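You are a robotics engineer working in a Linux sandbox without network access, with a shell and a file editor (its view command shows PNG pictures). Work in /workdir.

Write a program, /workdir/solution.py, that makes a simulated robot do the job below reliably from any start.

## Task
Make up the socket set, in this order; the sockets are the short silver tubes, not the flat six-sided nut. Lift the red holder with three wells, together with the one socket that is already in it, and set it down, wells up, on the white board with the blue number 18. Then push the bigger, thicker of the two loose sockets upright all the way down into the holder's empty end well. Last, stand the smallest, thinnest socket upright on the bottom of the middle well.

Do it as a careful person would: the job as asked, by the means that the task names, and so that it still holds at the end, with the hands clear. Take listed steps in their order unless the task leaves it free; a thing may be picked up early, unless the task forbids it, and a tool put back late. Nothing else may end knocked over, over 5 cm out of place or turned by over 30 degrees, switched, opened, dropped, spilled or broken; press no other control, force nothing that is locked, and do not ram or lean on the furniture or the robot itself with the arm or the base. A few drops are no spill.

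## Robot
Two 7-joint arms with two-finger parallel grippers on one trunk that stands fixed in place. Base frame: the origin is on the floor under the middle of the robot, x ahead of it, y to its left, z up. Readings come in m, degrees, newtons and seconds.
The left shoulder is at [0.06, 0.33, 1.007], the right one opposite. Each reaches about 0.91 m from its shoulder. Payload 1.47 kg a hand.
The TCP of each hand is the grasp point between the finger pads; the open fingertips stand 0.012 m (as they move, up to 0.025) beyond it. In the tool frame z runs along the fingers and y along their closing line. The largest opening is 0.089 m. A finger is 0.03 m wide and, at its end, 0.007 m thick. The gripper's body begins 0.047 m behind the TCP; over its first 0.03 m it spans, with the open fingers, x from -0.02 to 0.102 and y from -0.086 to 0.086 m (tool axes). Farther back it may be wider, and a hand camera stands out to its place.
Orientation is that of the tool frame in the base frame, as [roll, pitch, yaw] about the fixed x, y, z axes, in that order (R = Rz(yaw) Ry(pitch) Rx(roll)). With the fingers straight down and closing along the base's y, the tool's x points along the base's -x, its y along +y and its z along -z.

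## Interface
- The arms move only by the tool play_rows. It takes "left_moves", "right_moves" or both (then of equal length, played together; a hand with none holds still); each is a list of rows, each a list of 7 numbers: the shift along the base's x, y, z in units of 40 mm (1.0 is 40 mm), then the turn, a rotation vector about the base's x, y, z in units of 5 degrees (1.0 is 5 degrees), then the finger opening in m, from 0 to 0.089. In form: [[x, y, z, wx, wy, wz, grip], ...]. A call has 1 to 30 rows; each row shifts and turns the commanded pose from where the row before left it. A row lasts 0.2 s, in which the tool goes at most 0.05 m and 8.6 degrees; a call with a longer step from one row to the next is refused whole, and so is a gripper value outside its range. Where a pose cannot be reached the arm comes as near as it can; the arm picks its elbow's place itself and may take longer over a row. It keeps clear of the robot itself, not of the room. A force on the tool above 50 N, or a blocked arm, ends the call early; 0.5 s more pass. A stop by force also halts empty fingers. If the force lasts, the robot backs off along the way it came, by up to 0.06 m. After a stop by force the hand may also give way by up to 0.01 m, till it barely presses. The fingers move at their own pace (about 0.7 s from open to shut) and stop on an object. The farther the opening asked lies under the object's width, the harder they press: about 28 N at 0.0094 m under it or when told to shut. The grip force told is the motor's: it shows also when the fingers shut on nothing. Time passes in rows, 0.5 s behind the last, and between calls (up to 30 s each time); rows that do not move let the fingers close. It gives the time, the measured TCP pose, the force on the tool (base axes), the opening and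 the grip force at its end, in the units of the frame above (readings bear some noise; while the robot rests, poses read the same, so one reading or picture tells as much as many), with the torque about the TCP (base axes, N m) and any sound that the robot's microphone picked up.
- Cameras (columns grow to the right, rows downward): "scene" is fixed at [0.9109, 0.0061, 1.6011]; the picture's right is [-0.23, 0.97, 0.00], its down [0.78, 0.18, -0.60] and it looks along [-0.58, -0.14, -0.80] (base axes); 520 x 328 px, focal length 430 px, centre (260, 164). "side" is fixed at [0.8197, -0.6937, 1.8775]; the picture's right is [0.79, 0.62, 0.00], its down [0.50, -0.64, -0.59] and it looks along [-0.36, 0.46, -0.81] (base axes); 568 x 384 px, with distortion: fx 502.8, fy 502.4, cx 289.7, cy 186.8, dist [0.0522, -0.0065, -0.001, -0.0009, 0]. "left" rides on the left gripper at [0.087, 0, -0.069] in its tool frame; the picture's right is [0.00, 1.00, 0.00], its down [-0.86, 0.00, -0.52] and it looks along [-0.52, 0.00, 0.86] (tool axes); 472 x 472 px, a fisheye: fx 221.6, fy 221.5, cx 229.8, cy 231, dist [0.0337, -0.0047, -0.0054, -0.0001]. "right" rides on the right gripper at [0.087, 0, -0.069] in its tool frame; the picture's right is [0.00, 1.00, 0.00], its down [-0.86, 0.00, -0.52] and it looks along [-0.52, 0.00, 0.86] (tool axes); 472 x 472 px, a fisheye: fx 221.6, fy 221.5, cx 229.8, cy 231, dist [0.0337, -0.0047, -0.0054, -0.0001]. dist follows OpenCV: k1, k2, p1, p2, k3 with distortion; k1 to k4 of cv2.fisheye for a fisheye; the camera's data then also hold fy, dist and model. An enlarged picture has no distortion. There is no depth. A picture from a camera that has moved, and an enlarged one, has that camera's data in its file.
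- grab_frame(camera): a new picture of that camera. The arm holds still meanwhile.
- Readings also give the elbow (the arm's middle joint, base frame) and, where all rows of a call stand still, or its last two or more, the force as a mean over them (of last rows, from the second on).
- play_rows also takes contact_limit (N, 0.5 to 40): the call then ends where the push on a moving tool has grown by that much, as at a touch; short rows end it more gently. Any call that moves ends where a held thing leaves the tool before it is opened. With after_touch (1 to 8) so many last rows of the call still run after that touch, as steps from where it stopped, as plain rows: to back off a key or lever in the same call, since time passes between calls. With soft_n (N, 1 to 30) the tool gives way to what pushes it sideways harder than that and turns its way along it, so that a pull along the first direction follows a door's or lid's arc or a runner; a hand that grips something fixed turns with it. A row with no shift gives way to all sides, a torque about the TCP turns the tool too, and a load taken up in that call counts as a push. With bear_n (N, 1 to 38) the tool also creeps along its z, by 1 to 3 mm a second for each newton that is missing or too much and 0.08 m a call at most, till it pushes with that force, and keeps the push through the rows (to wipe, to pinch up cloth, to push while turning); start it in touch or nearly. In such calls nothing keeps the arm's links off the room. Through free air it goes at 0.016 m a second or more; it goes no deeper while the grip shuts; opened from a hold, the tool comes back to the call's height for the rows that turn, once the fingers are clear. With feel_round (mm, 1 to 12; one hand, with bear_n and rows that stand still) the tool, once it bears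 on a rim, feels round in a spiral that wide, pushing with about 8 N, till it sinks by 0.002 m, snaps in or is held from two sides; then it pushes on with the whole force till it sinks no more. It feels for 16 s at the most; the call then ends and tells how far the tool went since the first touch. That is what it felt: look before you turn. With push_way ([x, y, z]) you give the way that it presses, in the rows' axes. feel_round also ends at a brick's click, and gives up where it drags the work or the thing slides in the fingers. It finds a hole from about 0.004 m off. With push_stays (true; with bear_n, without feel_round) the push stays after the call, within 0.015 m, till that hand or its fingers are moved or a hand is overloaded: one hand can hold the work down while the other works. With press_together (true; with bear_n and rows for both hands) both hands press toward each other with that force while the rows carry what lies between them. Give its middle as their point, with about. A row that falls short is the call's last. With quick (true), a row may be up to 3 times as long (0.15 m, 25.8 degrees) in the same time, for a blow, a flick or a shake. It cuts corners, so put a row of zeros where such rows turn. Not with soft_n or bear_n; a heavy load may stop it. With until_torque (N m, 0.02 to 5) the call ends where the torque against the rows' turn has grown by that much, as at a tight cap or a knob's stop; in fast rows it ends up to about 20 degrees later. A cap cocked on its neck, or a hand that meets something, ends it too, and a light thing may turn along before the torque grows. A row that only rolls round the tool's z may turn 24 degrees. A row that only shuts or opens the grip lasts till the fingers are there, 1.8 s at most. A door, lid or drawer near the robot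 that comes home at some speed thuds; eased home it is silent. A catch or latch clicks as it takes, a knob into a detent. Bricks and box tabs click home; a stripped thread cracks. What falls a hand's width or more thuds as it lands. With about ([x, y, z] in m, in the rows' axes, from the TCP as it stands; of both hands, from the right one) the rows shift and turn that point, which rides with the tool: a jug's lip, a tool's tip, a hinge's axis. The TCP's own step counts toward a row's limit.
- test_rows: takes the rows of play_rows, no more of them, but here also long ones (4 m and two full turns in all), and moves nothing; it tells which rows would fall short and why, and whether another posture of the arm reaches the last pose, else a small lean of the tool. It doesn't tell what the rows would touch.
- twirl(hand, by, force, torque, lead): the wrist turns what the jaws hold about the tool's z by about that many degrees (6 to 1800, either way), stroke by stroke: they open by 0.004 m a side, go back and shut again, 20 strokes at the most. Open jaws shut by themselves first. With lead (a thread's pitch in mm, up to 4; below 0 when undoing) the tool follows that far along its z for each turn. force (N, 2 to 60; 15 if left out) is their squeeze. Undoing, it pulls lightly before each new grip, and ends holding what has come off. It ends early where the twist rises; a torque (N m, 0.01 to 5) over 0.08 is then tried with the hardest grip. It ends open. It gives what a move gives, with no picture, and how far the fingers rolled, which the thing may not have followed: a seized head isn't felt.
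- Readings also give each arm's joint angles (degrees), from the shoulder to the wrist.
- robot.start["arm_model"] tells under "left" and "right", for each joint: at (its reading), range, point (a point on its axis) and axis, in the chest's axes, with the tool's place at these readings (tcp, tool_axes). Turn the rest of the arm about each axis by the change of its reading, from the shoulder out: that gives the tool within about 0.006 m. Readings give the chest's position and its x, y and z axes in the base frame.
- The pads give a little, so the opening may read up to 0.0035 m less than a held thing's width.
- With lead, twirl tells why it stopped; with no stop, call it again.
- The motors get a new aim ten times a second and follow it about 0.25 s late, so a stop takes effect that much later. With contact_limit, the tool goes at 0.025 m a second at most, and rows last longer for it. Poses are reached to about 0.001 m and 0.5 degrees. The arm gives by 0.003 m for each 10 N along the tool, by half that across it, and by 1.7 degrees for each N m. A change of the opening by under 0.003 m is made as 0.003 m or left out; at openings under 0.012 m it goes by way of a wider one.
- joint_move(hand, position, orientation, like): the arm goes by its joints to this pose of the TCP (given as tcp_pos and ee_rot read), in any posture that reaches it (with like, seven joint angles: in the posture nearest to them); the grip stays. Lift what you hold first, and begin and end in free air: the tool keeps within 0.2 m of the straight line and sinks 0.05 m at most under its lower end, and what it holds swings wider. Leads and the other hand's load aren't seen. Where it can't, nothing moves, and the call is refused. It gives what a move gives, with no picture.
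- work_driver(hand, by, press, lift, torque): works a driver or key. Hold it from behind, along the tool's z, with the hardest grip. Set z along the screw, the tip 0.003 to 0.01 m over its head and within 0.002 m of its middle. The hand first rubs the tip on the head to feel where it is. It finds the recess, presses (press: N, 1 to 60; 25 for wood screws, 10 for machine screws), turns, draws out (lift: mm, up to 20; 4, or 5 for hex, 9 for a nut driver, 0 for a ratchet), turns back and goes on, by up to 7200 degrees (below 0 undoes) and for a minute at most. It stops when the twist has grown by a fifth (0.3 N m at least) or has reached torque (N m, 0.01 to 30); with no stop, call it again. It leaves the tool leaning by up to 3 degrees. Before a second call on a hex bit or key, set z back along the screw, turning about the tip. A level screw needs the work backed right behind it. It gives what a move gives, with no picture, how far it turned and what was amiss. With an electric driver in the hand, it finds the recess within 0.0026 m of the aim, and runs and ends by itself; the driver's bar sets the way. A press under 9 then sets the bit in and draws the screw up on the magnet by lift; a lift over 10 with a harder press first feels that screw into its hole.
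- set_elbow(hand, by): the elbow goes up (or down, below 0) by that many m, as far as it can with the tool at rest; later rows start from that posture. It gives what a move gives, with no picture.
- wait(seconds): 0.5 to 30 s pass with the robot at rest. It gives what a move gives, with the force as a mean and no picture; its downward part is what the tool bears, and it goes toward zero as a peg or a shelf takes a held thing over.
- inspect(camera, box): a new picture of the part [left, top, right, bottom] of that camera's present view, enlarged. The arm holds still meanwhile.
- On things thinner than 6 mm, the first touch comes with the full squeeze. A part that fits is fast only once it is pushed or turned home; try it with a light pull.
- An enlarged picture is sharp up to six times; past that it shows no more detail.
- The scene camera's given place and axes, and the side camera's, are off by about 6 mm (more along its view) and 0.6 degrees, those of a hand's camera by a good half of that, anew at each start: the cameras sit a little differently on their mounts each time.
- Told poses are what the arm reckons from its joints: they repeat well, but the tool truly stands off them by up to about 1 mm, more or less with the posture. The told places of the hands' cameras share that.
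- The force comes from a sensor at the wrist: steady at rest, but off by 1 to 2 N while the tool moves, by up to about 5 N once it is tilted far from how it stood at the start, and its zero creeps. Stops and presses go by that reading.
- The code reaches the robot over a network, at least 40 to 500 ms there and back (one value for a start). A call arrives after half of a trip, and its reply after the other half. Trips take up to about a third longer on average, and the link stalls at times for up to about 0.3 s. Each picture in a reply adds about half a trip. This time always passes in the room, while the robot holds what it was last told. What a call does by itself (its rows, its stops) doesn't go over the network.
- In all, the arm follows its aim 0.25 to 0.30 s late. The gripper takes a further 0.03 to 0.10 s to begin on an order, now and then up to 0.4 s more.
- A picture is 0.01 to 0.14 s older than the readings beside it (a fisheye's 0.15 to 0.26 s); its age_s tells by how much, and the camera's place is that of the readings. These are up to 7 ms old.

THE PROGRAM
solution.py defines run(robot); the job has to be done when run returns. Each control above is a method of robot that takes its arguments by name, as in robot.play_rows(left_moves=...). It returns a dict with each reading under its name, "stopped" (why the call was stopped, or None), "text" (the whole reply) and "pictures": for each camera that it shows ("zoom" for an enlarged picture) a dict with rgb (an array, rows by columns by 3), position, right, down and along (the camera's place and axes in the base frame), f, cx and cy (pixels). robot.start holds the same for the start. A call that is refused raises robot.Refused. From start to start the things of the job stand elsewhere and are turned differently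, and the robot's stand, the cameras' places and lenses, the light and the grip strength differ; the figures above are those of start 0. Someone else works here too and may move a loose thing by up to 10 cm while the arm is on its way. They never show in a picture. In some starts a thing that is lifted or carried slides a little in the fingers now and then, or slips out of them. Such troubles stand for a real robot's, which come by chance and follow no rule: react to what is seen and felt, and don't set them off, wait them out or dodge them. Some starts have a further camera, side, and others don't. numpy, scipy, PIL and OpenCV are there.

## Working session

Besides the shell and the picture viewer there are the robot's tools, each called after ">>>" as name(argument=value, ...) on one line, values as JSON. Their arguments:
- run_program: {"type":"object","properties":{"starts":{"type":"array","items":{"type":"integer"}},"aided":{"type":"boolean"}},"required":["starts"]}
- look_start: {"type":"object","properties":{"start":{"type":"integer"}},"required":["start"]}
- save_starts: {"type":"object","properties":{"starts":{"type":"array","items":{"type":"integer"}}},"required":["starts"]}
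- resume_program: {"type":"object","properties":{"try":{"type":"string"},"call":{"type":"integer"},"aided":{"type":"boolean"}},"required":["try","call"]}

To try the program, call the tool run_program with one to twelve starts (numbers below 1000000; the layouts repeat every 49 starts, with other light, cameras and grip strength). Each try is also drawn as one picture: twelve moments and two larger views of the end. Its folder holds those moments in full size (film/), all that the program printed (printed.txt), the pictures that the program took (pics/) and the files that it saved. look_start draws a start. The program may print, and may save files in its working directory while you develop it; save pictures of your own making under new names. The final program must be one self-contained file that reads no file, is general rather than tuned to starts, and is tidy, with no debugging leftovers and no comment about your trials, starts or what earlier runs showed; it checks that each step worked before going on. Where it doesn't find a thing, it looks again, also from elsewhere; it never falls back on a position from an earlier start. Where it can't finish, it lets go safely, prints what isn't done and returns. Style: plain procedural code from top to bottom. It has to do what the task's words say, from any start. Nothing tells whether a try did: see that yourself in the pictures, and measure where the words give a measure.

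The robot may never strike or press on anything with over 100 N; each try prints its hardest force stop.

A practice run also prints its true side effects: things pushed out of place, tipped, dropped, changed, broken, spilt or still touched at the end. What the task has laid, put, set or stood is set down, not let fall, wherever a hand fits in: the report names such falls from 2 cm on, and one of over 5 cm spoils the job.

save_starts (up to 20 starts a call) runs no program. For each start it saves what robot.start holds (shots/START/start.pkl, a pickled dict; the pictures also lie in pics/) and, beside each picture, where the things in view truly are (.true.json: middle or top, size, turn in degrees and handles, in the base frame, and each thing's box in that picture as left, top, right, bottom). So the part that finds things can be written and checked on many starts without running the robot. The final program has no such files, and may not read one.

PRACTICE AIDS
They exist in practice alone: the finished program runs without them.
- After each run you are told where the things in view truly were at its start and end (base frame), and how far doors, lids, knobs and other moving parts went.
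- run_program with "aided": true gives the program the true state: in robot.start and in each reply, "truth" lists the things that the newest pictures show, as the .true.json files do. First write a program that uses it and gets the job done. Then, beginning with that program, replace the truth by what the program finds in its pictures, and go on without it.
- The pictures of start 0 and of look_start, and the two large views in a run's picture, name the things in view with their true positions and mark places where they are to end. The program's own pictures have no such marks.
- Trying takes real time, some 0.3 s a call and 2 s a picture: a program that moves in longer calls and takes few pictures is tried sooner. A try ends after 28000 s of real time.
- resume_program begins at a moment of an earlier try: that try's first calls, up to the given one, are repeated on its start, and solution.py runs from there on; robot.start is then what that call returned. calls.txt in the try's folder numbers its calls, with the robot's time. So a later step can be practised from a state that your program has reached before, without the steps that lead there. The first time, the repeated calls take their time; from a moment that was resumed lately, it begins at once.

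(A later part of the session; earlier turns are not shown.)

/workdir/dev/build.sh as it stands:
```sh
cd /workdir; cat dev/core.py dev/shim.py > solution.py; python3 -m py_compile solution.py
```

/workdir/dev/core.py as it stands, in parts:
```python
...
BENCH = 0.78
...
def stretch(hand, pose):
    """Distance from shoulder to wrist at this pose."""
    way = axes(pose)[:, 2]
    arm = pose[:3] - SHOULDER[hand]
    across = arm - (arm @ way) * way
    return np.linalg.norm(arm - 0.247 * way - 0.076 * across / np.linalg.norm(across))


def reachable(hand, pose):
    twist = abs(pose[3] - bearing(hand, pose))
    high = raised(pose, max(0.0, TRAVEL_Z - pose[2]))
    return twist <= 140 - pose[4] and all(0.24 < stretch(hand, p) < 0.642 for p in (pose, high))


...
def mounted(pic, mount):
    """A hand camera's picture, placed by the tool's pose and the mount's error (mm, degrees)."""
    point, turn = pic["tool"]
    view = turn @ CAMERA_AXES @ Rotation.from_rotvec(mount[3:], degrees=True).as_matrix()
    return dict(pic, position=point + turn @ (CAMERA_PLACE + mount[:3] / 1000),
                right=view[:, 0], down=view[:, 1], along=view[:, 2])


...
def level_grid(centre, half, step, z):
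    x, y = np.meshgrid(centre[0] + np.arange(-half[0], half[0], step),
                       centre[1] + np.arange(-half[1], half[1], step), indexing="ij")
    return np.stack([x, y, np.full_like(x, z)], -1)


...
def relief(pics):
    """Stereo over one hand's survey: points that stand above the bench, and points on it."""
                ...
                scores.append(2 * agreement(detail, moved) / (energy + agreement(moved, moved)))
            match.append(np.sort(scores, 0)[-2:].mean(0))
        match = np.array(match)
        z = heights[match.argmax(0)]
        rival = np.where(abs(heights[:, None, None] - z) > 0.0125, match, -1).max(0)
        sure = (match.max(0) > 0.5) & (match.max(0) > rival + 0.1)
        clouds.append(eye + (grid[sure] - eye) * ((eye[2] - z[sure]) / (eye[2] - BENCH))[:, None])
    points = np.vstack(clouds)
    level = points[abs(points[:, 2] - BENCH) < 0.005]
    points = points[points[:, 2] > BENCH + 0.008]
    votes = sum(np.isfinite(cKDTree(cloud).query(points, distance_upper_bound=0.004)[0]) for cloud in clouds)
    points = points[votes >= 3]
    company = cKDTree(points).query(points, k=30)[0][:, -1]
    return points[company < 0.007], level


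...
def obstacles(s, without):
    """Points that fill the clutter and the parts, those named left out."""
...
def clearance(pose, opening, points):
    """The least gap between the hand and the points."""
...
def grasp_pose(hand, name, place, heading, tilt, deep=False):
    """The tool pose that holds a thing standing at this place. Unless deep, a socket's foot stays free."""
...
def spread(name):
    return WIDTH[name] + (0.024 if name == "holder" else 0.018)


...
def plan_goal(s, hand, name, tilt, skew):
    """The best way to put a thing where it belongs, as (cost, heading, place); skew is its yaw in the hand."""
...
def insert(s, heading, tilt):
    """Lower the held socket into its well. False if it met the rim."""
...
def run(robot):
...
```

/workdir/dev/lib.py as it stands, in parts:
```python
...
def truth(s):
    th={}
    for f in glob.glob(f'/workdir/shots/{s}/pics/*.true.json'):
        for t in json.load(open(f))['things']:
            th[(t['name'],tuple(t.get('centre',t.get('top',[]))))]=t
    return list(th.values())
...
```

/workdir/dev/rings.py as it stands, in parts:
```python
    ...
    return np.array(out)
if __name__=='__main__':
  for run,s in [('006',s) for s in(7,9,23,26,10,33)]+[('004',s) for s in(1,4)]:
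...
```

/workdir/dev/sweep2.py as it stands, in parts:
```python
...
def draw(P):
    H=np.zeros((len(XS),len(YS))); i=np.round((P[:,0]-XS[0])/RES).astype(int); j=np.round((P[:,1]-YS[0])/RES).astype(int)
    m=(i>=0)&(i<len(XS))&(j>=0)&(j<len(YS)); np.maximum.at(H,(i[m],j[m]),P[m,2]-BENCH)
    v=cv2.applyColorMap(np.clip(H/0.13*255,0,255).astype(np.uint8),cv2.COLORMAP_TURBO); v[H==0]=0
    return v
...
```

```bash
cd /workdir && sed -n 760,1070p dev/core.py; cat dev/shim.py dev/lib.py dev/t1.py
```

```text
    """The best free spot on the bench from which the right hand can take a thing on, fingers straight down."""
    points = obstacles(s, (name, "sockets") if name == "holder" else (name,))
    plan = cKDTree(points[:, :2])
    choices = [(np.inf, None, None)]
    for spot in level_grid([0.54, -0.02], (0.2, 0.26), 0.02, BENCH).reshape(-1, 3):
        if not 0.4 < distance(spot, SHOULDER["right"]) < 0.66:
            continue
        around = spot + 0.05 * np.array([along(a) for a in range(0, 360, 45)])
        if s.bench.query(around[:, :2])[0].max() > 0.025:
            continue
        for heading in bearing(hand, spot) + np.arange(-90, 91, 30):
            place = np.array([*spot, heading + skew])
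            room = plan.query(top_points(name, place)[:, :2])[0].min()
            if room > 0.012 and reachable(hand, grasp_pose(hand, name, place, heading, tilt, True)):
                cost = 60 * max(0.0, 0.045 - room) + 3 * distance(spot, start)
                choices.append((cost + abs(heading - bearing(hand, spot)) / 300, heading, place))
    choices.sort(key=lambda choice: choice[0])
    for cost, heading, place in choices[:-1]:
        if clearance(grasp_pose(hand, name, place, heading, tilt, True), spread(name), points) > 0.01:
            return cost, heading, place
    return choices[-1]


def plan_grasp(s, name):
    """Choose hand, heading and tilt for a thing: straight to its goal if that can be done, else via a rest."""
    place = s.place[name]
    points = obstacles(s, (name, "sockets") if name == "holder" else (name,))
    headings = place[3] + np.array([0, 180]) if name == "holder" else np.arange(0, 360, 10)
    plans = []
    for hand in SIDE:
        for tilt in range(0, 51, 5):
            for direct in (True, False):
                costs = [rate(hand, grasp_pose(hand, name, place, heading, tilt, not direct), spread(name), points)
                         for heading in headings]
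                heading = headings[np.argmin(costs)]
                cost = min(costs) + tilt / 15 + 0.1 * (hand != s.hand)
                if cost < np.inf:
                    cost += plan_goal(s, hand, name, tilt, place[3] - heading)[0] if direct else 3.5
                    plans.append((cost, SimpleNamespace(hand=hand, heading=heading, tilt=tilt, direct=direct)))
    for cost, plan in sorted(plans, key=lambda entry: entry[0]):
        if cost < np.inf and (plan.direct or
                              plan_rest(s, plan.hand, name, plan.tilt, place[3] - plan.heading, place)[0] < np.inf):
            return plan
    raise RuntimeError(f"no hand can take the {name}")


# ---------------------------------------------------------------- handling

def take(s, name, plan):
    """Look, close in, look again and grip. False if the thing has moved or was missed."""
    hand, skew = plan.hand, plan.heading - s.place[name][3]

    def grasp():
        place = s.place[name]
        return grasp_pose(hand, name, place, place[3] + skew, plan.tilt, not plan.direct)

    use(s, hand)
    rise(s, hand)
    s.grip[hand] = spread(name)
    travel(s, hand, raised(grasp(), 0.05))
    if not check(s, hand, name):
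        return False
    move(s, hand, raised(grasp(), 0.04), 0.0012)
    if feel_down(s, hand, tool_pose(s, hand)[2] - grasp()[2], 4, 0.003):
        raise RuntimeError(f"the fingers met something beside the {name}")
    if not check(s, hand, name):
        return False
    move(s, hand, grasp(), 0.0012)
    set_grip(s, hand, 0.0)
    if abs(s.now[hand + "_gripper_width"] - WIDTH[name]) > 0.004:
        set_grip(s, hand, spread(name))
        raise RuntimeError(f"the fingers missed the {name}")
    point, turn = tool_frame(s, hand)
    s.held = SimpleNamespace(name=name, hand=hand, skew=-skew, foot=(s.place[name][:3] - point) @ turn,
                             origin=s.place[name])
    s.place[name] = None
    return True


def pose_for(s, place, heading, tilt):
    """The tool pose that stands the held thing at a place."""
    pose = make_pose(s.held.hand, place, heading, tilt)
    return make_pose(s.held.hand, place[:3] - axes(pose) @ s.held.foot, heading, tilt)


def carry(s, goal, above):
    """Lift the held thing well clear of what lies on its way and bring it over a pose."""
    held, hand = s.held, s.held.hand
    start = tool_pose(s, hand)
    points = obstacles(s, ())
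    hang = (axes(start) @ held.foot)[2]
    path = start + np.outer(np.linspace(0, 1, 25), goal - start)
    size = 0.085 if held.name == "holder" else 0.04
    near = cKDTree(path[:, :2]).query(points[:, :2])[0] < size
    height = max(start[2], goal[2] + above, points[near, 2].max(initial=BENCH + 0.012) + 0.022 - hang)
    while height < TRAVEL_Z and min(clearance(raised(pose, height - pose[2]), WIDTH[held.name], points)
                                    for pose in path) < 0.02:
        height += 0.01
    height = min(height, TRAVEL_Z)
    move(s, hand, raised(start, height - start[2]))
    move(s, hand, raised(goal, height - goal[2]))
    if height > goal[2] + above + 0.003:
        move(s, hand, raised(goal, above))


def check_hold(s, pic):
    """Measure how the socket sits in the fingers now; the tilt of the tool at which it is upright."""
    held = s.held
    point, turn = tool_frame(s, held.hand)
    expected = point + turn @ held.foot + SOCKET_HEIGHT * UP
    top, axis, seen = fit_ring(pic, held.name, expected, 0.014, turn[:, 1])
    pose = tool_pose(s, held.hand)
    if seen < 0.5:
        return pose[4]
    held.foot = (top - SOCKET_HEIGHT * axis - point) @ turn
    lean = np.degrees(np.arcsin(axis @ along(pose[3])))
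    return pose[4] + (lean if abs(lean) > 1.5 else 0.0)


def release(s, place):
    hand, name = s.held.hand, s.held.name
    set_grip(s, hand, WIDTH[name] + 0.012)
    s.place[name], s.held = place, None
    move(s, hand, raised(tool_pose(s, hand), 0.03))
    s.grip[hand] = 0.075
    move(s, hand, raised(tool_pose(s, hand), 0.04))


def set_down(s, place, heading, tilt):
    """Lower the held thing onto the bench or the board until it bears, and let go."""
    hand = s.held.hand
    if s.held.name != "holder":
        tilt = check_hold(s, close_photo(s, hand, s.held.name, tool_frame(s, hand)[0] - 0.045 * UP))
    move(s, hand, raised(pose_for(s, place, heading, tilt), 0.02))
    if not feel_down(s, hand, 0.045, 4, 0.0015) or not holding(s, hand):
        raise RuntimeError(f"the {s.held.name} did not come to rest")
    release(s, place)


def insert(s, heading, tilt):
    """Lower the held socket into its well. False if it met the rim."""
    hand, name = s.held.hand, s.held.name
    goal = pose_for(s, goal_place(s, name), heading, tilt)
    move(s, hand, raised(goal, 0.019), 0.001)
    touched = feel_down(s, hand, 0.027, 4)
    short = tool_pose(s, hand)[2] - goal[2]
    if not touched or not holding(s, hand):
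        raise RuntimeError(f"the {name} socket found no bottom")
    if short > 0.0105 or (name == "small" and short > 0.005):
        move(s, hand, raised(goal, 0.035))
        return False
    if name == "big":
        feel_down(s, hand, short + 0.016, 30)
    s.inside.add(name)
    release(s, None)
    return True


def deliver(s, plan):
    """Bring the held thing to its goal, or to a rest on the bench if this grip cannot get there."""
    name, hand, tilt = s.held.name, plan.hand, plan.tilt
    target = "board" if name == "holder" else "holder"
    for _ in range(5 * plan.direct):
        if s.place[target] is None:
            break
        cost, heading, place = plan_goal(s, hand, name, tilt, s.held.skew)
        if cost == np.inf:
            break
        carry(s, pose_for(s, place, heading, tilt), 0.035)
        yaw = s.place[target][3]
        if not check(s, hand, target):
            continue
        if name == "holder":
            set_down(s, goal_place(s, name, place[3]), heading, tilt)
            return
        tilt = check_hold(s, s.pic)
        if insert(s, heading + s.place[target][3] - yaw, tilt):
            return
    rest(s, tilt)


def rest(s, tilt):
    """Stand the held thing on a free spot of the bench, or else where it came from."""
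    held = s.held
    start = tool_pose(s, held.hand)
    cost, heading, place = plan_rest(s, held.hand, held.name, tilt, held.skew, start)
    if cost == np.inf:
        place = held.origin
        heading = place[3] - held.skew
    carry(s, pose_for(s, place, heading, tilt), 0.03)
    set_down(s, place, heading, tilt)


def go_over(s, point):
    """Bring a hand that reaches there, fingers straight down and across the holder, over a point."""
    yaw = s.place["holder"][3]
    for hand in sorted(SIDE, key=lambda hand: hand != s.hand):
        poses = [make_pose(hand, point, heading) for heading in (yaw + 180, yaw)]
        poses = [pose for pose in poses if reachable(hand, pose)]
        if poses:
            pose = min(poses, key=lambda pose: abs(pose[3] - tool_pose(s, hand)[3]))
            if hand == s.hand and distance(pose, tool_pose(s, hand)) < 0.08:
                move(s, hand, pose)
            else:
                travel(s, hand, pose)
            return hand
    raise RuntimeError("no hand reaches over the holder")


def press_home(s):
    """Press on the big socket with shut fingers and feel whether it is down."""
    hand = go_over(s, goal_place(s, "big")[:3] + 0.095 * UP)
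    if not review(s, hand):
        return
    top = goal_place(s, "big")[:3] + SOCKET_HEIGHT * UP
    set_grip(s, hand, 0.0)
    move(s, hand, make_pose(hand, top + (fingertip(0.0) + 0.014) * UP, tool_pose(s, hand)[3]), 0.0012)
    touched = feel_down(s, hand, 0.02, 4) and feel_down(s, hand, 0.03, 38)
    s.pressed = touched and abs(tool_pose(s, hand)[2] - fingertip(0.0) - top[2]) < 0.002
    s.grip[hand] = 0.0
    move(s, hand, raised(tool_pose(s, hand), 0.03))
    s.grip[hand] = 0.075
    move(s, hand, raised(tool_pose(s, hand), 0.04))


def review(s, hand):
    """Check from above that the holder and the sockets put in it are in place."""
    if not check(s, hand, "holder"):
        return False
    s.holder_yaw = s.place["holder"][3]
    gone = set()
    for name in s.inside:
        place = goal_place(s, name)
        found = measure(s.pic, name, place)
        if found is None or distance(found, place) > (0.011 if name == "small" else 0.007):
            gone.add(name)
    s.missing = gone
    return not gone


def holder_on_board(s):
    holder, board = s.place["holder"], s.place["board"]
    return holder is not None and board is not None and holder[2] > BENCH and distance(holder, board) < 0.02


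def recover(s):
    """After a mishap: put down what is still held, find what was dropped, and get the hand clear."""
    hand = s.hand
    if s.held and holding(s, hand):
        rest(s, tool_pose(s, hand)[4])
    elif s.held:
        name, s.held = s.held.name, None
        near = tool_frame(s, hand)[0]
        rise(s, hand)
        set_grip(s, hand, OPEN)
        look_again(s, hand, name, np.array([*near[:2], BENCH, 0.0]))
    else:
        move(s, hand, raised(tool_pose(s, hand), 0.02))
        rise(s, hand)


def next_step(s):
    """Do the first thing that is still to do. True once the whole job is seen to be done."""
    if not holder_on_board(s):
        name = "holder"
    elif "big" not in s.inside:
        name = "big"
    elif not s.pressed:
        press_home(s)
        return False
    elif "small" not in s.inside:
        name = "small"
    else:
        return review(s, s.hand)
    if any(s.place[part] is None for part in (name, "board", "holder")):
        survey(s)
        return False
    plan = plan_grasp(s, name)
    if take(s, name, plan):
        deliver(s, plan)
        if name == "holder" and holder_on_board(s):
            review(s, plan.hand)
            check(s, plan.hand, "board")
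    return False


def run(robot):
    s = SimpleNamespace(
        robot=robot, now=robot.start, hand="left", parked=set(), grip=dict.fromkeys(SIDE, OPEN),
        mount={hand: np.zeros(6) for hand in SIDE}, calibrated=set(), surveys=0, pic=None,
        place=dict.fromkeys(("board", "holder", "big", "small")), clutter=np.zeros((0, 3)), bench=None,
        duds={name: [] for name in ("board", "holder", "big", "small")},
        inside={"seated"}, missing=set(), holder_yaw=0.0, pressed=False, held=None)
    done = False
    for _ in range(14):
        try:
            done = next_step(s)
        except (RuntimeError, robot.Refused) as trouble:
            print("Trouble:", trouble)
            recover(s)
        if done or s.surveys > 2:
            break
    rise(s, s.hand)
    print("The socket set is made up." if done else "Not done.")


# ======== development logging ========
import pickle as _pk, time as _tm, traceback as _tb
_OUT = open("out.txt", "w"); _LOG = []; _T = {"clock": 0, "depth": 0, "truth": {}}
def _fmt(v):
    if isinstance(v, np.ndarray):
        return "[" + " ".join(f"{x:.4f}" if abs(x) < 1.5 else f"{x:.1f}" for x in v) + "]" if v.ndim == 1 and len(v) < 10 else f"<{v.shape}>"
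    if isinstance(v, (float, np.floating)): return f"{v:.4g}"
    if isinstance(v, dict): return f"pic{v.get('n')}" if "rgb" in v else "{..}"
    if isinstance(v, SimpleNamespace): return "" if hasattr(v, "robot") else _fmt(list(vars(v).values()))
    if isinstance(v, (list, tuple)): return "(" + ", ".join(_fmt(x) for x in v[:5]) + ")"
    return str(v)
def _P(*a): print(f"{_T['clock']:6.1f}", " " * _T["depth"], *a, file=_OUT, flush=True)
def _wrap(name, pre=False):
    f = globals()[name]
    def g(*a, **k):
        head = name + "(" + ", ".join(x for x in map(_fmt, a) if x) + ")"
        if pre: _P(">", head); _T["depth"] += 1
        t = _tm.process_time()
        try: r = f(*a, **k)
        finally: _T["depth"] -= pre
        t = _tm.process_time() - t
        if not pre or r is not None: _P("<" if pre else "=", name if pre else head, "->", _fmt(r), f"[{t:.1f}s]" if t > 1 else "")
        if name in ("fit_ring", "fit_block"): _LOG.append((name, a[0].get("n"), a[1:], r))
        if name == "calibrate": _P("mount", _fmt(a[0].mount[a[1]]))
        if name == "survey": _LOG.append(("survey", a[0].clutter, dict(a[0].place), dict(a[0].mount))); _P("places", {k: _fmt(v) for k, v in a[0].place.items()})
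        return r
    globals()[name] = g
class _Robot:
    def __init__(self, r): self.r = r; self.start = r.start; self.Refused = r.Refused; self.n = 0
    def __getattr__(self, name):
        def call(**k):
            self.n += 1
            q = getattr(self.r, name)(**k)
            _T["clock"] = q.get("clock", _T["clock"])
            for p in q.get("pictures", {}).values(): p["n"] = self.n
            if name == "play_rows":
                h = "left" if "left_moves" in k else "right"
                if "contact_limit" in k or q["stopped"] or "reach" in q["text"] or "sound" in q["text"] or "heard" in q["text"]:
                    extra = [l for l in q["text"].split("\n") if not l.startswith(("left_", "right_", "clock", "chest", "stopped")) and "allow a turn" not in l]
                    _P(f"#{self.n}", h, k.get("contact_limit"), q[h + "_tcp_pos"], "F", q[h + "_contact_force"], "w", q[h + "_gripper_width"], (q["stopped"] or "")[:90], str(extra)[:150] if extra else "")
                _LOG.append(("move", self.n, h, {a: b for a, b in q.items() if a.startswith(h) or a == "clock"}))
            for t in q.get("truth") or []:
                if t["name"] in ("socket", "socket holder", "number board"):
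                    key = (t["name"], t["size"][0]); val = (t["centre"], t["yaw"], t["tilt"])
                    if q.get("pictures") and _T["truth"].get(key) != val: _T["truth"][key] = val; _P("   truth", key, val)
            return q
        return call
_photo = photo
def photo(s, *a, **k):
    p = _photo(s, *a, **k)
    _LOG.append(("pic", p["n"], dict({a: b for a, b in p.items() if a != "rgb"}, png=cv2.imencode(".png", p["rgb"])[1])))
    return p
for _n in ("fit_ring", "fit_block", "locate", "plan_grasp", "check_hold", "plan_rest"): _wrap(_n)
for _n in ("survey", "calibrate", "take", "deliver", "rest", "insert", "set_down", "press_home", "review", "recover", "look_again", "carry"): _wrap(_n, True)
_run = run
def run(robot):
    try: _run(_Robot(robot))
    except Exception: _P(_tb.format_exc()); raise
    finally: _pk.dump(_LOG, open("log.pkl", "wb"))
import json,glob,pickle,numpy as np,cv2
def truth(s):
    th={}
    for f in glob.glob(f'/workdir/shots/{s}/pics/*.true.json'):
        for t in json.load(open(f))['things']:
            th[(t['name'],tuple(t.get('centre',t.get('top',[]))))]=t
    return list(th.values())
def start(s): return pickle.load(open(f'/workdir/shots/{s}/start.pkl','rb'))
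def loadpic(path):
    d=json.load(open(path[:-4]+'.json'))
    for k in('position','right','down','along','dist'):
        if k in d: d[k]=np.array(d[k])
    d['rgb']=cv2.imread(path)[:,:,::-1].copy()
    return d
def project(pic,P):
    d=np.asarray(P,float)-pic['position']
    x,y,z=d@pic['right'],d@pic['down'],d@pic['along']
    k=pic.get('dist')
    if pic.get('model')=='fisheye':
        r=np.hypot(x,y)+1e-12; t=np.arctan2(r,z); t2=t*t
        s=t*(1+t2*(k[0]+t2*(k[1]+t2*(k[2]+t2*k[3]))))/r; u,v=x*s,y*s
    else:
        u,v=x/z,y/z
        if k is not None:
            r2=u*u+v*v; s=1+r2*(k[0]+r2*(k[1]+r2*k[4]))
            u,v=u*s+2*k[2]*u*v+k[3]*(r2+2*u*u),v*s+k[2]*(r2+2*v*v)+2*k[3]*u*v
    return np.stack([pic['cx']+pic['f']*u,pic['cy']+pic.get('fy',pic['f'])*v],-1)
def ortho(pic,x0,x1,y0,y1,z,res):
    X,Y=np.meshgrid(np.arange(x0,x1,res),np.arange(y0,y1,res),indexing='ij')
    uv=project(pic,np.stack([X,Y,np.full_like(X,z)],-1)).astype(np.float32)
    return cv2.remap(pic['rgb'],uv[...,0],uv[...,1],cv2.INTER_CUBIC)
def triang(obs,x0=(0.6,0,0.9)):
    from scipy.optimize import least_squares
    r=least_squares(lambda p:np.concatenate([project(c,p)-uv for c,uv in obs]),x0)
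    return r.x.round(3),r.fun.round(1)
from lib import *
import core as C, time, sys
from types import SimpleNamespace
from scipy.spatial.transform import Rotation as Rot
from sweep2 import draw
def mk(l):
    h=l['cam']; R=Rot.from_euler('xyz',l['r'][h+'_ee_rot'],degrees=True).as_matrix(); p=np.array(l['r'][h+'_tcp_pos'])
    return C.mounted(dict(l['pic'],tool=(p,R),camera=h),np.zeros(6))
ims=[]
for st in (7,9,23,26,10,33):
    L=pickle.load(open(f'../runs/006_start{st}/log.pkl','rb'))
    pics=[mk(l) for l in L if l['tag']=='survey']
    t=time.time()
    cloud,level=(np.vstack(p) for p in zip(*(C.relief([p for p in pics if p['camera']==h]) for h in C.SIDE)))
    t1=time.time()
    s=SimpleNamespace(place=dict.fromkeys(("board","holder","big","small")),duds={n:[] for n in("board","holder","big","small")},inside={'seated'})
    o=''
    for n,(tn,w) in zip(s.place,(('number board',.2),('socket holder',.04),('socket',.026),('socket',.018))):
        s.place[n]=p=C.locate(s,n,pics,C.WORK_CENTRE,C.WORK_HALF,cloud)
        T=[t for t in truth(st) if t['name']==tn and t['size'][0]==w][0]
        o+=f" {n} "+('None' if p is None else f"{((p[:2]-T['centre'][:2])*1000).round()} {C.wrap(p[3]-T['yaw']):.0f}")
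    print(st,o,round(t1-t,1),round(time.time()-t1,1))
    v=draw(cloud); b=draw(level+[0,0,0.01]); v[(v.sum(2)==0)&(b.sum(2)>0)]=60
    ims.append(cv2.resize(v,None,fx=1.3,fy=1.3,interpolation=cv2.INTER_NEAREST))
cv2.imwrite('m1.png',np.vstack([np.hstack(ims[:3]),np.hstack(ims[3:])]))
```

```bash
cd /workdir && sh dev/build.sh && ls runs
```

```text
003_start0
004_start1
004_start10
004_start23
004_start4
005_start8
006_start10
006_start23
006_start26
006_start33
006_start7
006_start9
```

>>> run_program(starts=[0], aided=true)

```text
start 0: the program ran to its end; ended at 159 s after 71 calls; force stops 0; side effects: none; picture: runs/007_start0/film.png
truly, at the start (base frame, m): socket holder middle [0.415, 0.139, 0.788], turned 145.0 degrees; number board middle [0.487, -0.271, 0.786], turned -60.0 degrees; socket middle [0.408, -0.006, 0.797], turned -176.0 degrees; near socket well top [0.438, 0.172, 0.783], turned 145.0 degrees; socket middle [0.661, -0.182, 0.797], turned 93.0 degrees; middle socket well top [0.415, 0.139, 0.783], turned 145.0 degrees; socket middle [0.392, 0.106, 0.8], turned 145.0 degrees; old spark plug middle [0.76, 0.015, 0.829], turned -90.0 degrees; nut middle [0.66, -0.13, 0.786], turned -90.0 degrees; cylinder head middle [0.76, -0.03, 0.799], turned -90.0 degrees; new spark plug middle [0.76, -0.075, 0.829], turned -90.0 degrees
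truly, at the end (base frame, m): socket holder middle [0.415, 0.139, 0.788], turned 145.0 degrees; number board middle [0.487, -0.271, 0.786], turned -60.0 degrees; socket middle [0.408, -0.006, 0.797], turned -176.0 degrees; near socket well top [0.438, 0.172, 0.783], turned 145.0 degrees; socket middle [0.661, -0.182, 0.797], turned 93.0 degrees; middle socket well top [0.415, 0.139, 0.783], turned 145.0 degrees; socket middle [0.392, 0.106, 0.8], turned 145.0 degrees; crane boom middle [0.745, 0.763, 1.135], slid to -0.0 (shut 0.0, open 0.09)
truly, parts that move: crane pump lever turns from 0 (shut) to 40 (open) degrees: -0 at the start, -0 to -0 on the way, -0 at the end; battery tester contact arm turns from 0 (shut) to 100 (open) degrees: 100 at the start, 100 to 100 on the way, 100 at the end; crane boom slides from 0 (shut) to 90 (open) mm: -0 at the start, -0 to -0 on the way, -0 at the end; battery tester test button slides from 0 (shut) to 5 (open) mm: -0 at the start, -0 to -0 on the way, -0 at the end
Trouble: no hand can take the holder
Trouble: no hand can take the holder
Trouble: no hand can take the holder
Trouble: no hand can take the holder
Trouble: no hand can take the holder
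Trouble: no hand can take the holder
Trouble: no hand can take the holder
Trouble: no hand can take the holder
Trouble: no hand can take the holder
Trouble: no hand can take the holder
Trouble: no hand can take the holder
Trouble: no hand can take the holder
Trouble: no hand can take the holder
Not done.
```

```bash
cd /workdir && ls runs/007_start0; head -40 runs/007_start0/out.txt | cut -c1-220
```

```text
calls.txt
film
film.png
log.pkl
out.txt
pics
printed.txt
solution.py
   0.0  > survey()
  23.4      truth ('socket holder', 0.04) ([0.415, 0.139, 0.788], 145.0, 0)
  23.4      truth ('number board', 0.2) ([0.487, -0.271, 0.786], -60.0, 0)
  23.4      truth ('socket', 0.026) ([0.408, -0.006, 0.797], -176.0, 0)
  23.4      truth ('socket', 0.018) ([0.661, -0.182, 0.797], 93.0, 0)
  23.4      truth ('socket', 0.025) ([0.392, 0.106, 0.8], 145.0, 0)
  35.6   = locate(holder, (pic7, pic9, pic11, pic13, pic15), [0.6200 -0.0800], (0.42, 0.5)) -> [0.4140 0.1380 0.7800 56.0] 
  35.6   > calibrate(left, (pic7, pic9, pic11, pic13, pic15))
  48.0    = fit_ring(pic24, big, [0.4050 -0.0060 0.8140], 0.016) -> ([0.4102 -0.0018 0.8160], [-0.0020 0.0064 1.0000], 0.8333) 
  48.0    = fit_ring(pic24, seated, [0.4050 -0.0060 0.8170], 0.016) -> ([0.4066 -0.0033 0.8237], [0.0156 0.0150 0.9998], 0.7917) 
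  53.9    = fit_ring(pic26, big, [0.4050 -0.0060 0.8140], 0.016) -> ([0.4029 -0.0046 0.8159], [-0.0039 -0.0007 1.0000], 0.9583) 
  53.9    = fit_ring(pic26, seated, [0.4050 -0.0060 0.8170], 0.016) -> ([0.4029 -0.0045 0.8219], [-0.0019 0.0003 1.0000], 0.9583) 
  56.1    = fit_ring(pic28, big, [0.4050 -0.0060 0.8140], 0.016) -> ([0.4041 -0.0059 0.8154], [0.0090 -0.0019 1.0000], 0.9792) 
  56.1    = fit_ring(pic28, seated, [0.4050 -0.0060 0.8170], 0.016) -> ([0.4074 -0.0090 0.8215], [0.0087 -0.0026 1.0000], 1) 
  61.9    = fit_ring(pic30, big, [0.4050 -0.0060 0.8140], 0.016) -> ([0.4099 -0.0103 0.8150], [0.0045 0.0084 1.0000], 0.9375) 
  61.9    = fit_ring(pic30, seated, [0.4050 -0.0060 0.8170], 0.016) -> ([0.4107 -0.0074 0.8212], [0.0070 0.0017 1.0000], 0.9375) 
  61.9   mount [4.3 -2.7 -1.0541 0.1067 -0.0947 -0.0151]
  88.7   = locate(holder, (pic7, pic9, pic11, pic13, pic15), [0.6200 -0.0800], (0.42, 0.5)) -> [0.4180 0.1400 0.7800 56.0] 
  88.7   > calibrate(right, (pic7, pic9, pic11, pic13, pic15))
  98.7    = fit_ring(pic52, big, [0.3930 0.1070 0.8140], 0.016) -> ([0.3912 0.1072 0.8230], [-0.0048 -0.0017 1.0000], 0.9167) 
  98.7    = fit_ring(pic52, seated, [0.3930 0.1070 0.8170], 0.016) -> ([0.3927 0.1045 0.8291], [-0.0002 0.0040 1.0000], 0.9167) 
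 104.5    = fit_ring(pic54, big, [0.3930 0.1070 0.8140], 0.016) -> ([0.3938 0.1078 0.8223], [-0.0026 0.0011 1.0000], 1) 
 104.5    = fit_ring(pic54, seated, [0.3930 0.1070 0.8170], 0.016) -> ([0.3937 0.1077 0.8283], [-0.0020 -0.0008 1.0000], 1) 
 106.7    = fit_ring(pic56, big, [0.3930 0.1070 0.8140], 0.016) -> ([0.3911 0.1040 0.8235], [-0.0022 0.0034 1.0000], 0.9375) 
 106.7    = fit_ring(pic56, seated, [0.3930 0.1070 0.8170], 0.016) -> ([0.3942 0.1080 0.8297], [-0.0009 0.0008 1.0000], 0.9375) 
 112.6    = fit_ring(pic58, big, [0.3930 0.1070 0.8140], 0.016) -> ([0.3936 0.1070 0.8225], [-0.0179 -0.0025 0.9998], 0.875) 
 112.6    = fit_ring(pic58, seated, [0.3930 0.1070 0.8170], 0.016) -> ([0.3907 0.1076 0.8284], [-0.0263 -0.0033 0.9996], 0.875) 
 112.6   mount [-2.2 -0.4862 10.9 0.2064 -0.0442 0.0430]
 112.6   = locate(board, (pic7, pic9, pic11, pic13, pic15), [0.6200 -0.0800], (0.42, 0.5), <(67931, 3)>) -> [0.4900 -0.2680 0.7800 120.0] [2.5s]
 112.6   = locate(holder, (pic7, pic9, pic11, pic13, pic15), [0.6200 -0.0800], (0.42, 0.5), <(67931, 3)>) -> [0.4180 0.1400 0.7800 56.0] [1.3s]
 112.6   = locate(big, (pic7, pic9, pic11, pic13, pic15), [0.6200 -0.0800], (0.42, 0.5), <(67931, 3)>) -> [0.4090 -0.0050 0.7800 0.0000] [8.2s]
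 112.6   = locate(small, (pic7, pic9, pic11, pic13, pic15), [0.6200 -0.0800], (0.42, 0.5), <(67931, 3)>) -> [0.6630 -0.1810 0.7800 0.0000] [8.1s]
 112.6  places {'board': '[0.4900 -0.2680 0.7800 120.0]', 'holder': '[0.4180 0.1400 0.7800 56.0]', 'big': '[0.4090 -0.0050 0.7800 0.0000]', 'small': '[0.6630 -0.1810 0.7800 0.0000]'}
 112.6  > recover()
 142.1  > recover()
 143.5  > recover()
 145.0  > recover()
 146.4  > recover()
 147.8  > recover()
 149.2  > recover()
```

```bash
cd /workdir/dev && cat > rl.py <<'EOF'
import pickle,cv2,numpy as np,glob,sys
sys.path.insert(0,'/workdir/dev')
def load(run):
    if isinstance(run,int) or run.isdigit(): run=sorted(glob.glob(f'/workdir/runs/*_start{run}'))[-1]
    elif not run.startswith('/'): run='/workdir/runs/'+run
    L=pickle.load(open(run+'/log.pkl','rb'))
    pics={}
    for l in L:
        if l[0]=='pic':
            p=dict(l[2]); p['rgb']=cv2.imdecode(p.pop('png'),1); pics[l[1]]=p
    return L,pics
def sheet(ims,cols,out,size=400):
    T=[]
    for im in ims:
        k=size/max(im.shape[:2]); im=cv2.resize(im,None,fx=k,fy=k,interpolation=cv2.INTER_AREA)
        t=np.zeros((size,size,3),np.uint8); t[:im.shape[0],:im.shape[1]]=im[:size,:size]; T.append(t)
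    while len(T)%cols: T.append(T[0]*0)
    cv2.imwrite(out,np.vstack([np.hstack(T[i:i+cols]) for i in range(0,len(T),cols)])[:,:,::-1])
if __name__=='__main__':
    L,pics=load(sys.argv[1]); ims=[]
    for n in sys.argv[3:]:
        im=pics[int(n)]['rgb'].copy(); cv2.putText(im,n,(5,25),0,.8,(255,255,0),2); ims.append(im)
    sheet(ims,min(4,len(ims)),'/workdir/dev/m1.png',int(sys.argv[2]))
EOF
python rl.py 0 350 24 26 28 30 52 54 56 58; python -c "
from lib import *
for t in truth(0):
    if 'socket' in t['name']: print(t)
"
```

```text
{'name': 'socket holder', 'centre': [0.415, 0.139, 0.788], 'size': [0.04, 0.12, 0.016], 'yaw': 145.0, 'tilt': 0, 'foot_top_z': [0.78, 0.796], 'box': [175, 125, 271, 201]}
{'name': 'socket', 'centre': [0.408, -0.006, 0.797], 'size': [0.026, 0.026, 0.034], 'yaw': -176.0, 'tilt': 0, 'foot_top_z': [0.78, 0.814], 'box': [101, 151, 132, 180]}
{'name': 'near socket well', 'top': [0.438, 0.172, 0.783], 'size': [0.033, 0.033], 'yaw': 145.0}
{'name': 'socket', 'centre': [0.661, -0.182, 0.797], 'size': [0.018, 0.018, 0.034], 'yaw': 93.0, 'tilt': 0, 'foot_top_z': [0.78, 0.814], 'box': [69, 281, 86, 300]}
{'name': 'middle socket well', 'top': [0.415, 0.139, 0.783], 'size': [0.033, 0.033], 'yaw': 145.0}
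{'name': 'socket', 'centre': [0.392, 0.106, 0.8], 'size': [0.025, 0.025, 0.034], 'yaw': 145.0, 'tilt': 0, 'foot_top_z': [0.783, 0.817], 'box': [184, 135, 210, 162]}
```

View /workdir/dev/m1.png

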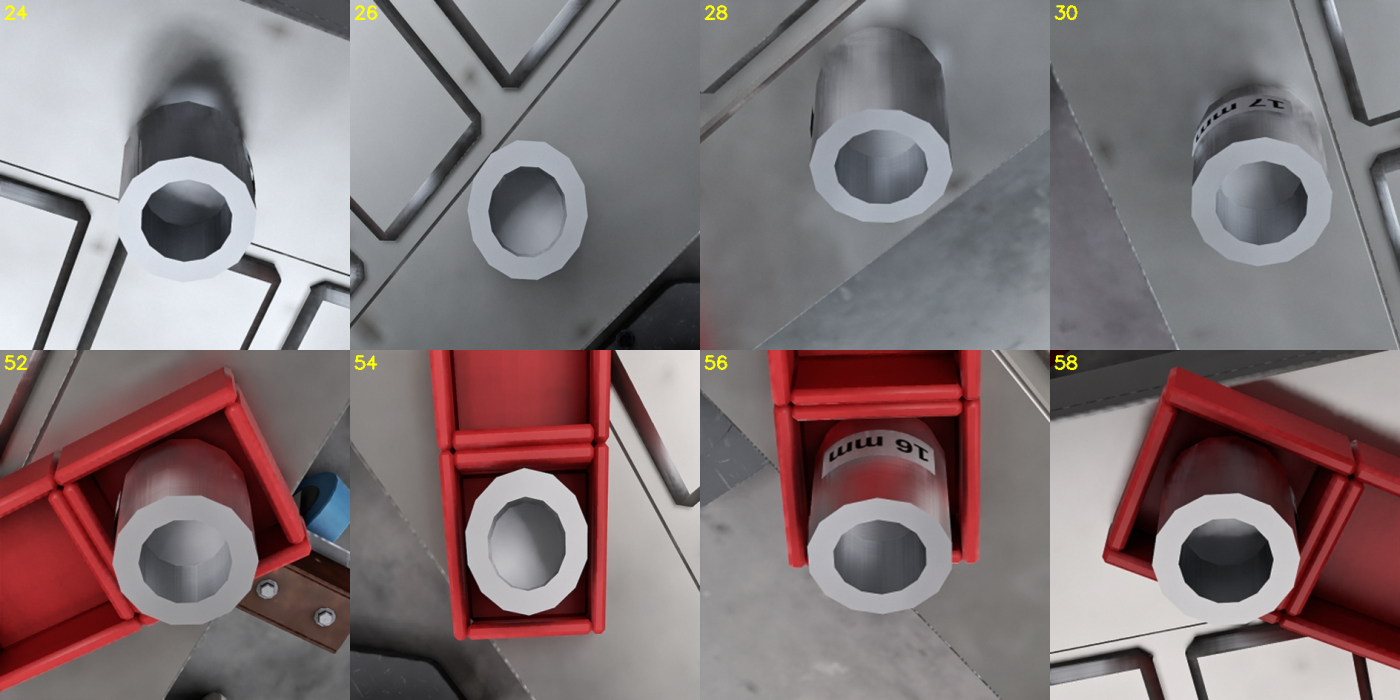

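```bash
cd /workdir/dev && cat > t2.py <<'EOF'
from rl import *
import core as C, inspect
L,pics=load(sys.argv[1])
sv=[l for l in L if l[0]=='survey'][0]
src=inspect.getsource(C.relief).replace("level = points[abs(points[:, 2] - BENCH) < 0.005]","return points")
exec(src,C.__dict__)
for h in C.SIDE:
    lane=[p for n,p in pics.items() if p['camera']==h and p.get('model')=='fisheye'][:8]
    for m in (np.zeros(6),sv[3][h]):
        P=C.relief([C.mounted(p,m) for p in lane])
        z=P[:,2]; hh=np.histogram(z,bins=C.BENCH+np.arange(-0.021,0.03,0.0035)-0.00175)[0]
        print(h,m.round(1),(hh/1000).round().astype(int))
EOF
python t2.py 0
```

```text
left [0. 0. 0. 0. 0. 0.] [ 2  1  3  5 13 37 25  7  3  2  5  1  1  2]
left [ 4.3 -2.7 -1.1  0.1 -0.1 -0. ] [ 2  1  2  4  8 29 35 11  4  3  5  2  1  2]
right [0. 0. 0. 0. 0. 0.] [ 1  0  0  1  1  1  2  6 25 31 15 16 15 12]
right [-2.2 -0.5 10.9  0.2 -0.   0. ] [ 1  1  2  3 10 30 31 15 15 19  5  1  2  3]
```

```bash
cd /workdir/dev && cat > t3.py <<'EOF'
from rl import *
import core as C
from types import SimpleNamespace
from sweep2 import draw
L,pics=load(sys.argv[1])
sv=[l for l in L if l[0]=='survey'][0]
s=SimpleNamespace(clutter=sv[1],place=sv[2],inside={'seated'},hand='left')
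v=draw(s.clutter); cv2.imwrite('m1.png',cv2.resize(v,None,fx=2,fy=2,interpolation=cv2.INTER_NEAREST))
name='holder'; place=s.place[name]
pts=C.obstacles(s,(name,'sockets'))
for hand in C.SIDE:
  for heading in place[3]+np.array([0,180]):
    for tilt in (0,10,20):
        p=C.grasp_pose(hand,name,place,heading,tilt)
        print(hand,p.round(3),C.reachable(hand,p),round(C.stretch(hand,p),3),round(C.clearance(p,C.spread(name),pts),4),C.plan_goal(s,hand,name,tilt,place[3]-heading)[:2])
d=np.hypot(*(s.clutter[:,:2]-place[:2]).T); print(s.clutter[d<0.06].round(3))
EOF
python t3.py 0 | head -60; grep -n "def draw" -A10 sweep2.py
```

```text
left [ 0.414  0.133  0.807 56.     0.   ] True 0.332 0.0 (inf, np.int64(0))
left [ 0.411  0.13   0.809 56.    10.   ] True 0.33 0.0 (np.float64(0.019380893541357788), np.int64(300))
left [ 0.409  0.127  0.811 56.    20.   ] True 0.334 0.0 (np.float64(0.01948890793509084), np.int64(300))
left [   0.414    0.133    0.807 -124.       0.   ] True 0.332 0.0 (inf, np.int64(0))
left [   0.416    0.137    0.809 -124.      10.   ] True 0.339 0.0 (np.float64(0.018962781195768913), np.int64(300))
left [   0.418    0.14     0.811 -124.      20.   ] True 0.35 0.0 (np.float64(0.019066188315515167), np.int64(300))
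right [ 0.414  0.133  0.807 56.     0.   ] True 0.509 0.0 (np.float64(0.023074852197283727), np.int64(15))
right [ 0.411  0.13   0.809 56.    10.   ] True 0.462 0.0 (np.float64(0.02330091868023023), np.int64(15))
right [ 0.409  0.127  0.811 56.    20.   ] True 0.419 0.0 (np.float64(0.02352436494506473), np.int64(15))
right [   0.414    0.133    0.807 -124.       0.   ] False 0.509 0.0 (np.float64(0.022242329053035234), np.int64(15))
right [   0.416    0.137    0.809 -124.      10.   ] False 0.558 0.0 (np.float64(0.02245237719079474), np.int64(15))
right [   0.418    0.14     0.811 -124.      20.   ] False 0.607 0.0 (np.float64(0.022659848423578523), np.int64(15))
[[0.384 0.144 0.792]
 [0.384 0.148 0.792]
 [0.384 0.152 0.792]
 [0.388 0.152 0.792]
 [0.388 0.156 0.792]
 [0.392 0.156 0.796]
 [0.392 0.16  0.792]
 [0.392 0.16  0.796]
 [0.396 0.164 0.792]
 [0.4   0.172 0.792]
 [0.404 0.176 0.792]
 [0.404 0.18  0.792]
 [0.408 0.18  0.792]
 [0.408 0.184 0.792]
 [0.412 0.188 0.792]]
42:def draw(P):
43-    H=np.zeros((len(XS),len(YS))); i=np.round((P[:,0]-XS[0])/RES).astype(int); j=np.round((P[:,1]-YS[0])/RES).astype(int)
44-    m=(i>=0)&(i<len(XS))&(j>=0)&(j<len(YS)); np.maximum.at(H,(i[m],j[m]),P[m,2]-BENCH)
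45-    v=cv2.applyColorMap(np.clip(H/0.13*255,0,255).astype(np.uint8),cv2.COLORMAP_TURBO); v[H==0]=0
46-    return v
47-if __name__=='__main__':
48-  ims=[]
49-  for s in (7,10,9):
50-    L=pickle.load(open(f'../runs/006_start{s}/log.pkl','rb'))
51-    pics=[mk(l) for l in L if l['tag']=='survey']; col=[]
52-    for kw in(dict(),dict(thr=0.5,mar=0.1,votes=3)):
```

View /workdir/dev/m1.png

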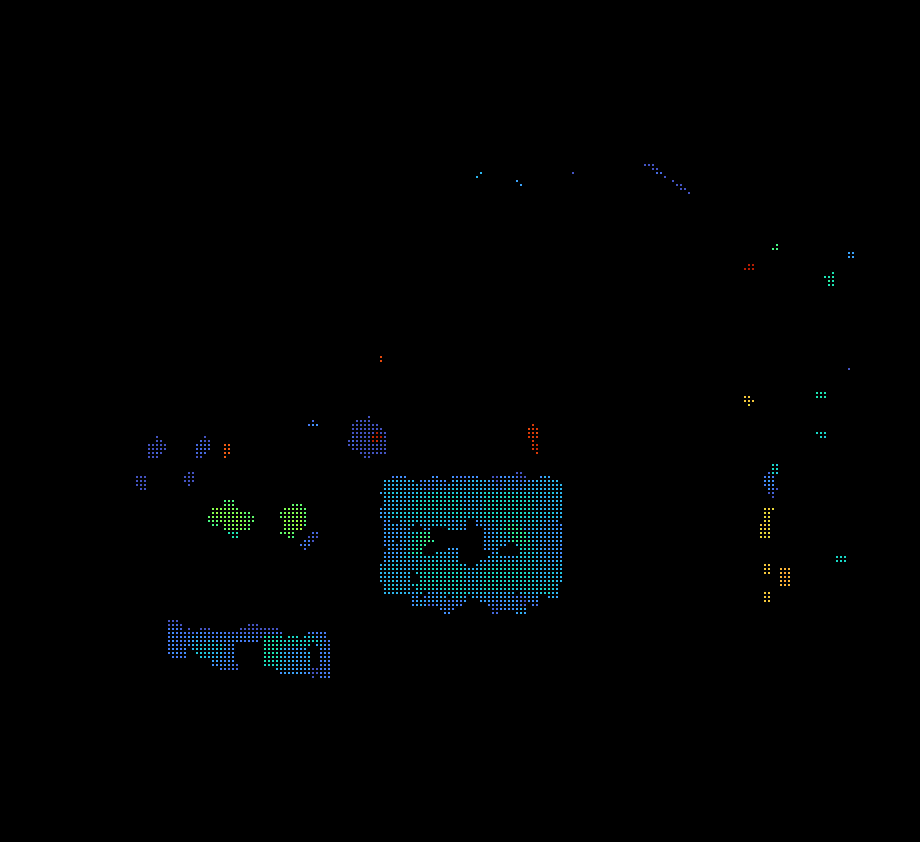

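```bash
cd /workdir/dev && python - <<'EOF'
from rl import *
L,pics=load('0')
print([(n,p['camera']) for n,p in pics.items()])
EOF
python rl.py 0 400 13 15 17 19 42 44 46 48
```

```text
[(7, 'left'), (9, 'left'), (11, 'left'), (13, 'left'), (15, 'left'), (17, 'left'), (19, 'left'), (21, 'left'), (24, 'left'), (26, 'left'), (28, 'left'), (30, 'left'), (36, 'right'), (38, 'right'), (40, 'right'), (42, 'right'), (44, 'right'), (46, 'right'), (48, 'right'), (50, 'right'), (52, 'right'), (54, 'right'), (56, 'right'), (58, 'right')]
```

View /workdir/dev/m1.png

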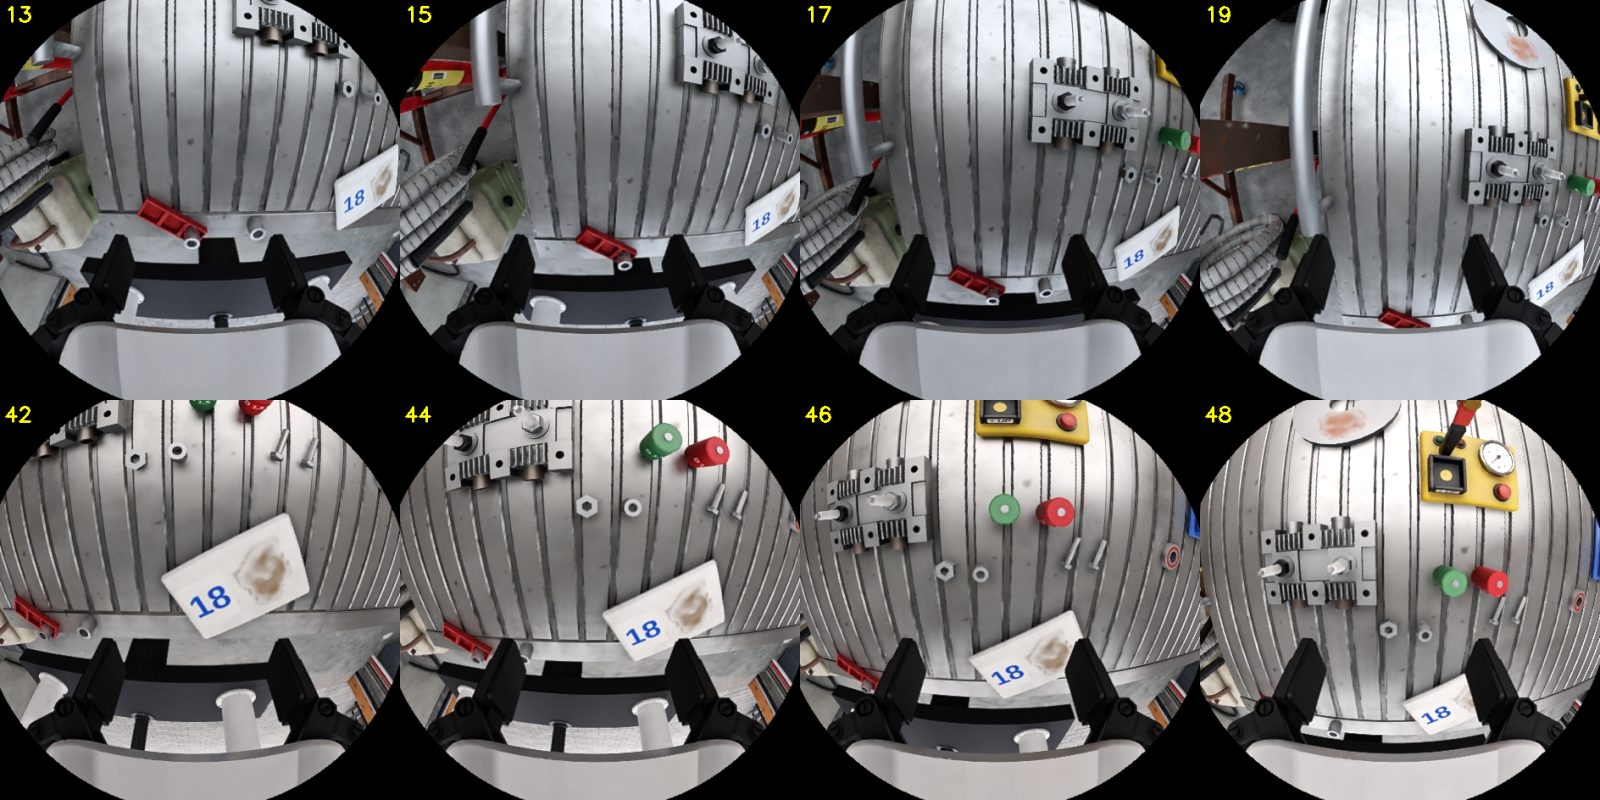

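```bash
cd /workdir/dev && cat > t4.py <<'EOF'
from rl import *
import core as C, inspect
from sweep2 import draw
from scipy.spatial.transform import Rotation as Rot
from scipy.ndimage import map_coordinates
src=inspect.getsource(C.relief).replace("return points[company < 0.007], level","return points[company < 0.007], views")
exec(src,C.__dict__)
def cons(points,views):
    step,half=0.00175,0.28
    patch=C.level_grid([0,0],(0.0036,0.0036),0.0018,0).reshape(-1,3)
    P=points[:,None]+patch
    tot=0;en=0;n=0
    for eye,grid,detail in views:
        q=((P-eye)[...,:2]*((eye[2]-C.BENCH)/(eye[2]-P[...,2:]))+half)/step
        q=q.astype(np.float32)
        v=cv2.remap(detail,q[...,1],q[...,0],cv2.INTER_LINEAR).reshape(len(P),-1)
        seen=(v!=0).all(1)
        v=v/np.sqrt((v*v).mean(1,keepdims=True)+15)*seen[:,None]
        tot=tot+v; en=en+(v*v).mean(1); n=n+seen
    return ((tot*tot).mean(1)-en)/np.maximum(n*(n-1),1),n
def mk(l):
    h=l['cam']; R=Rot.from_euler('xyz',l['r'][h+'_ee_rot'],degrees=True).as_matrix(); p=np.array(l['r'][h+'_tcp_pos'])
    return C.mounted(dict(l['pic'],tool=(p,R),camera=h),np.zeros(6))
L,pics=load('0'); sv=[l for l in L if l[0]=='survey'][0]
sets=[[[C.mounted(p,sv[3][h]) for n,p in pics.items() if p['camera']==h and p.get('model')=='fisheye'][:8] for h in C.SIDE]]
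for st in (7,10):
    L=pickle.load(open(f'../runs/006_start{st}/log.pkl','rb'))
    ps=[mk(l) for l in L if l['tag']=='survey']
    sets.append([[p for p in ps if p['camera']==h] for h in C.SIDE])
rows=[]
for lanes in sets:
    PP=[];cc=[]
    for lane in lanes:
        P,views=C.relief(lane)
        P=P[np.unique(np.round(P/0.002),axis=0,return_index=True)[1]]
        c,n=cons(P,views); PP.append(P); cc.append(c)
    P=np.vstack(PP);c=np.concatenate(cc)
    rows.append(np.hstack([draw(P[c>t]) for t in (-1,0.3,0.42,0.55)]))
cv2.imwrite('m1.png',np.vstack(rows))
EOF
python t4.py
```

```text
(no output)
```

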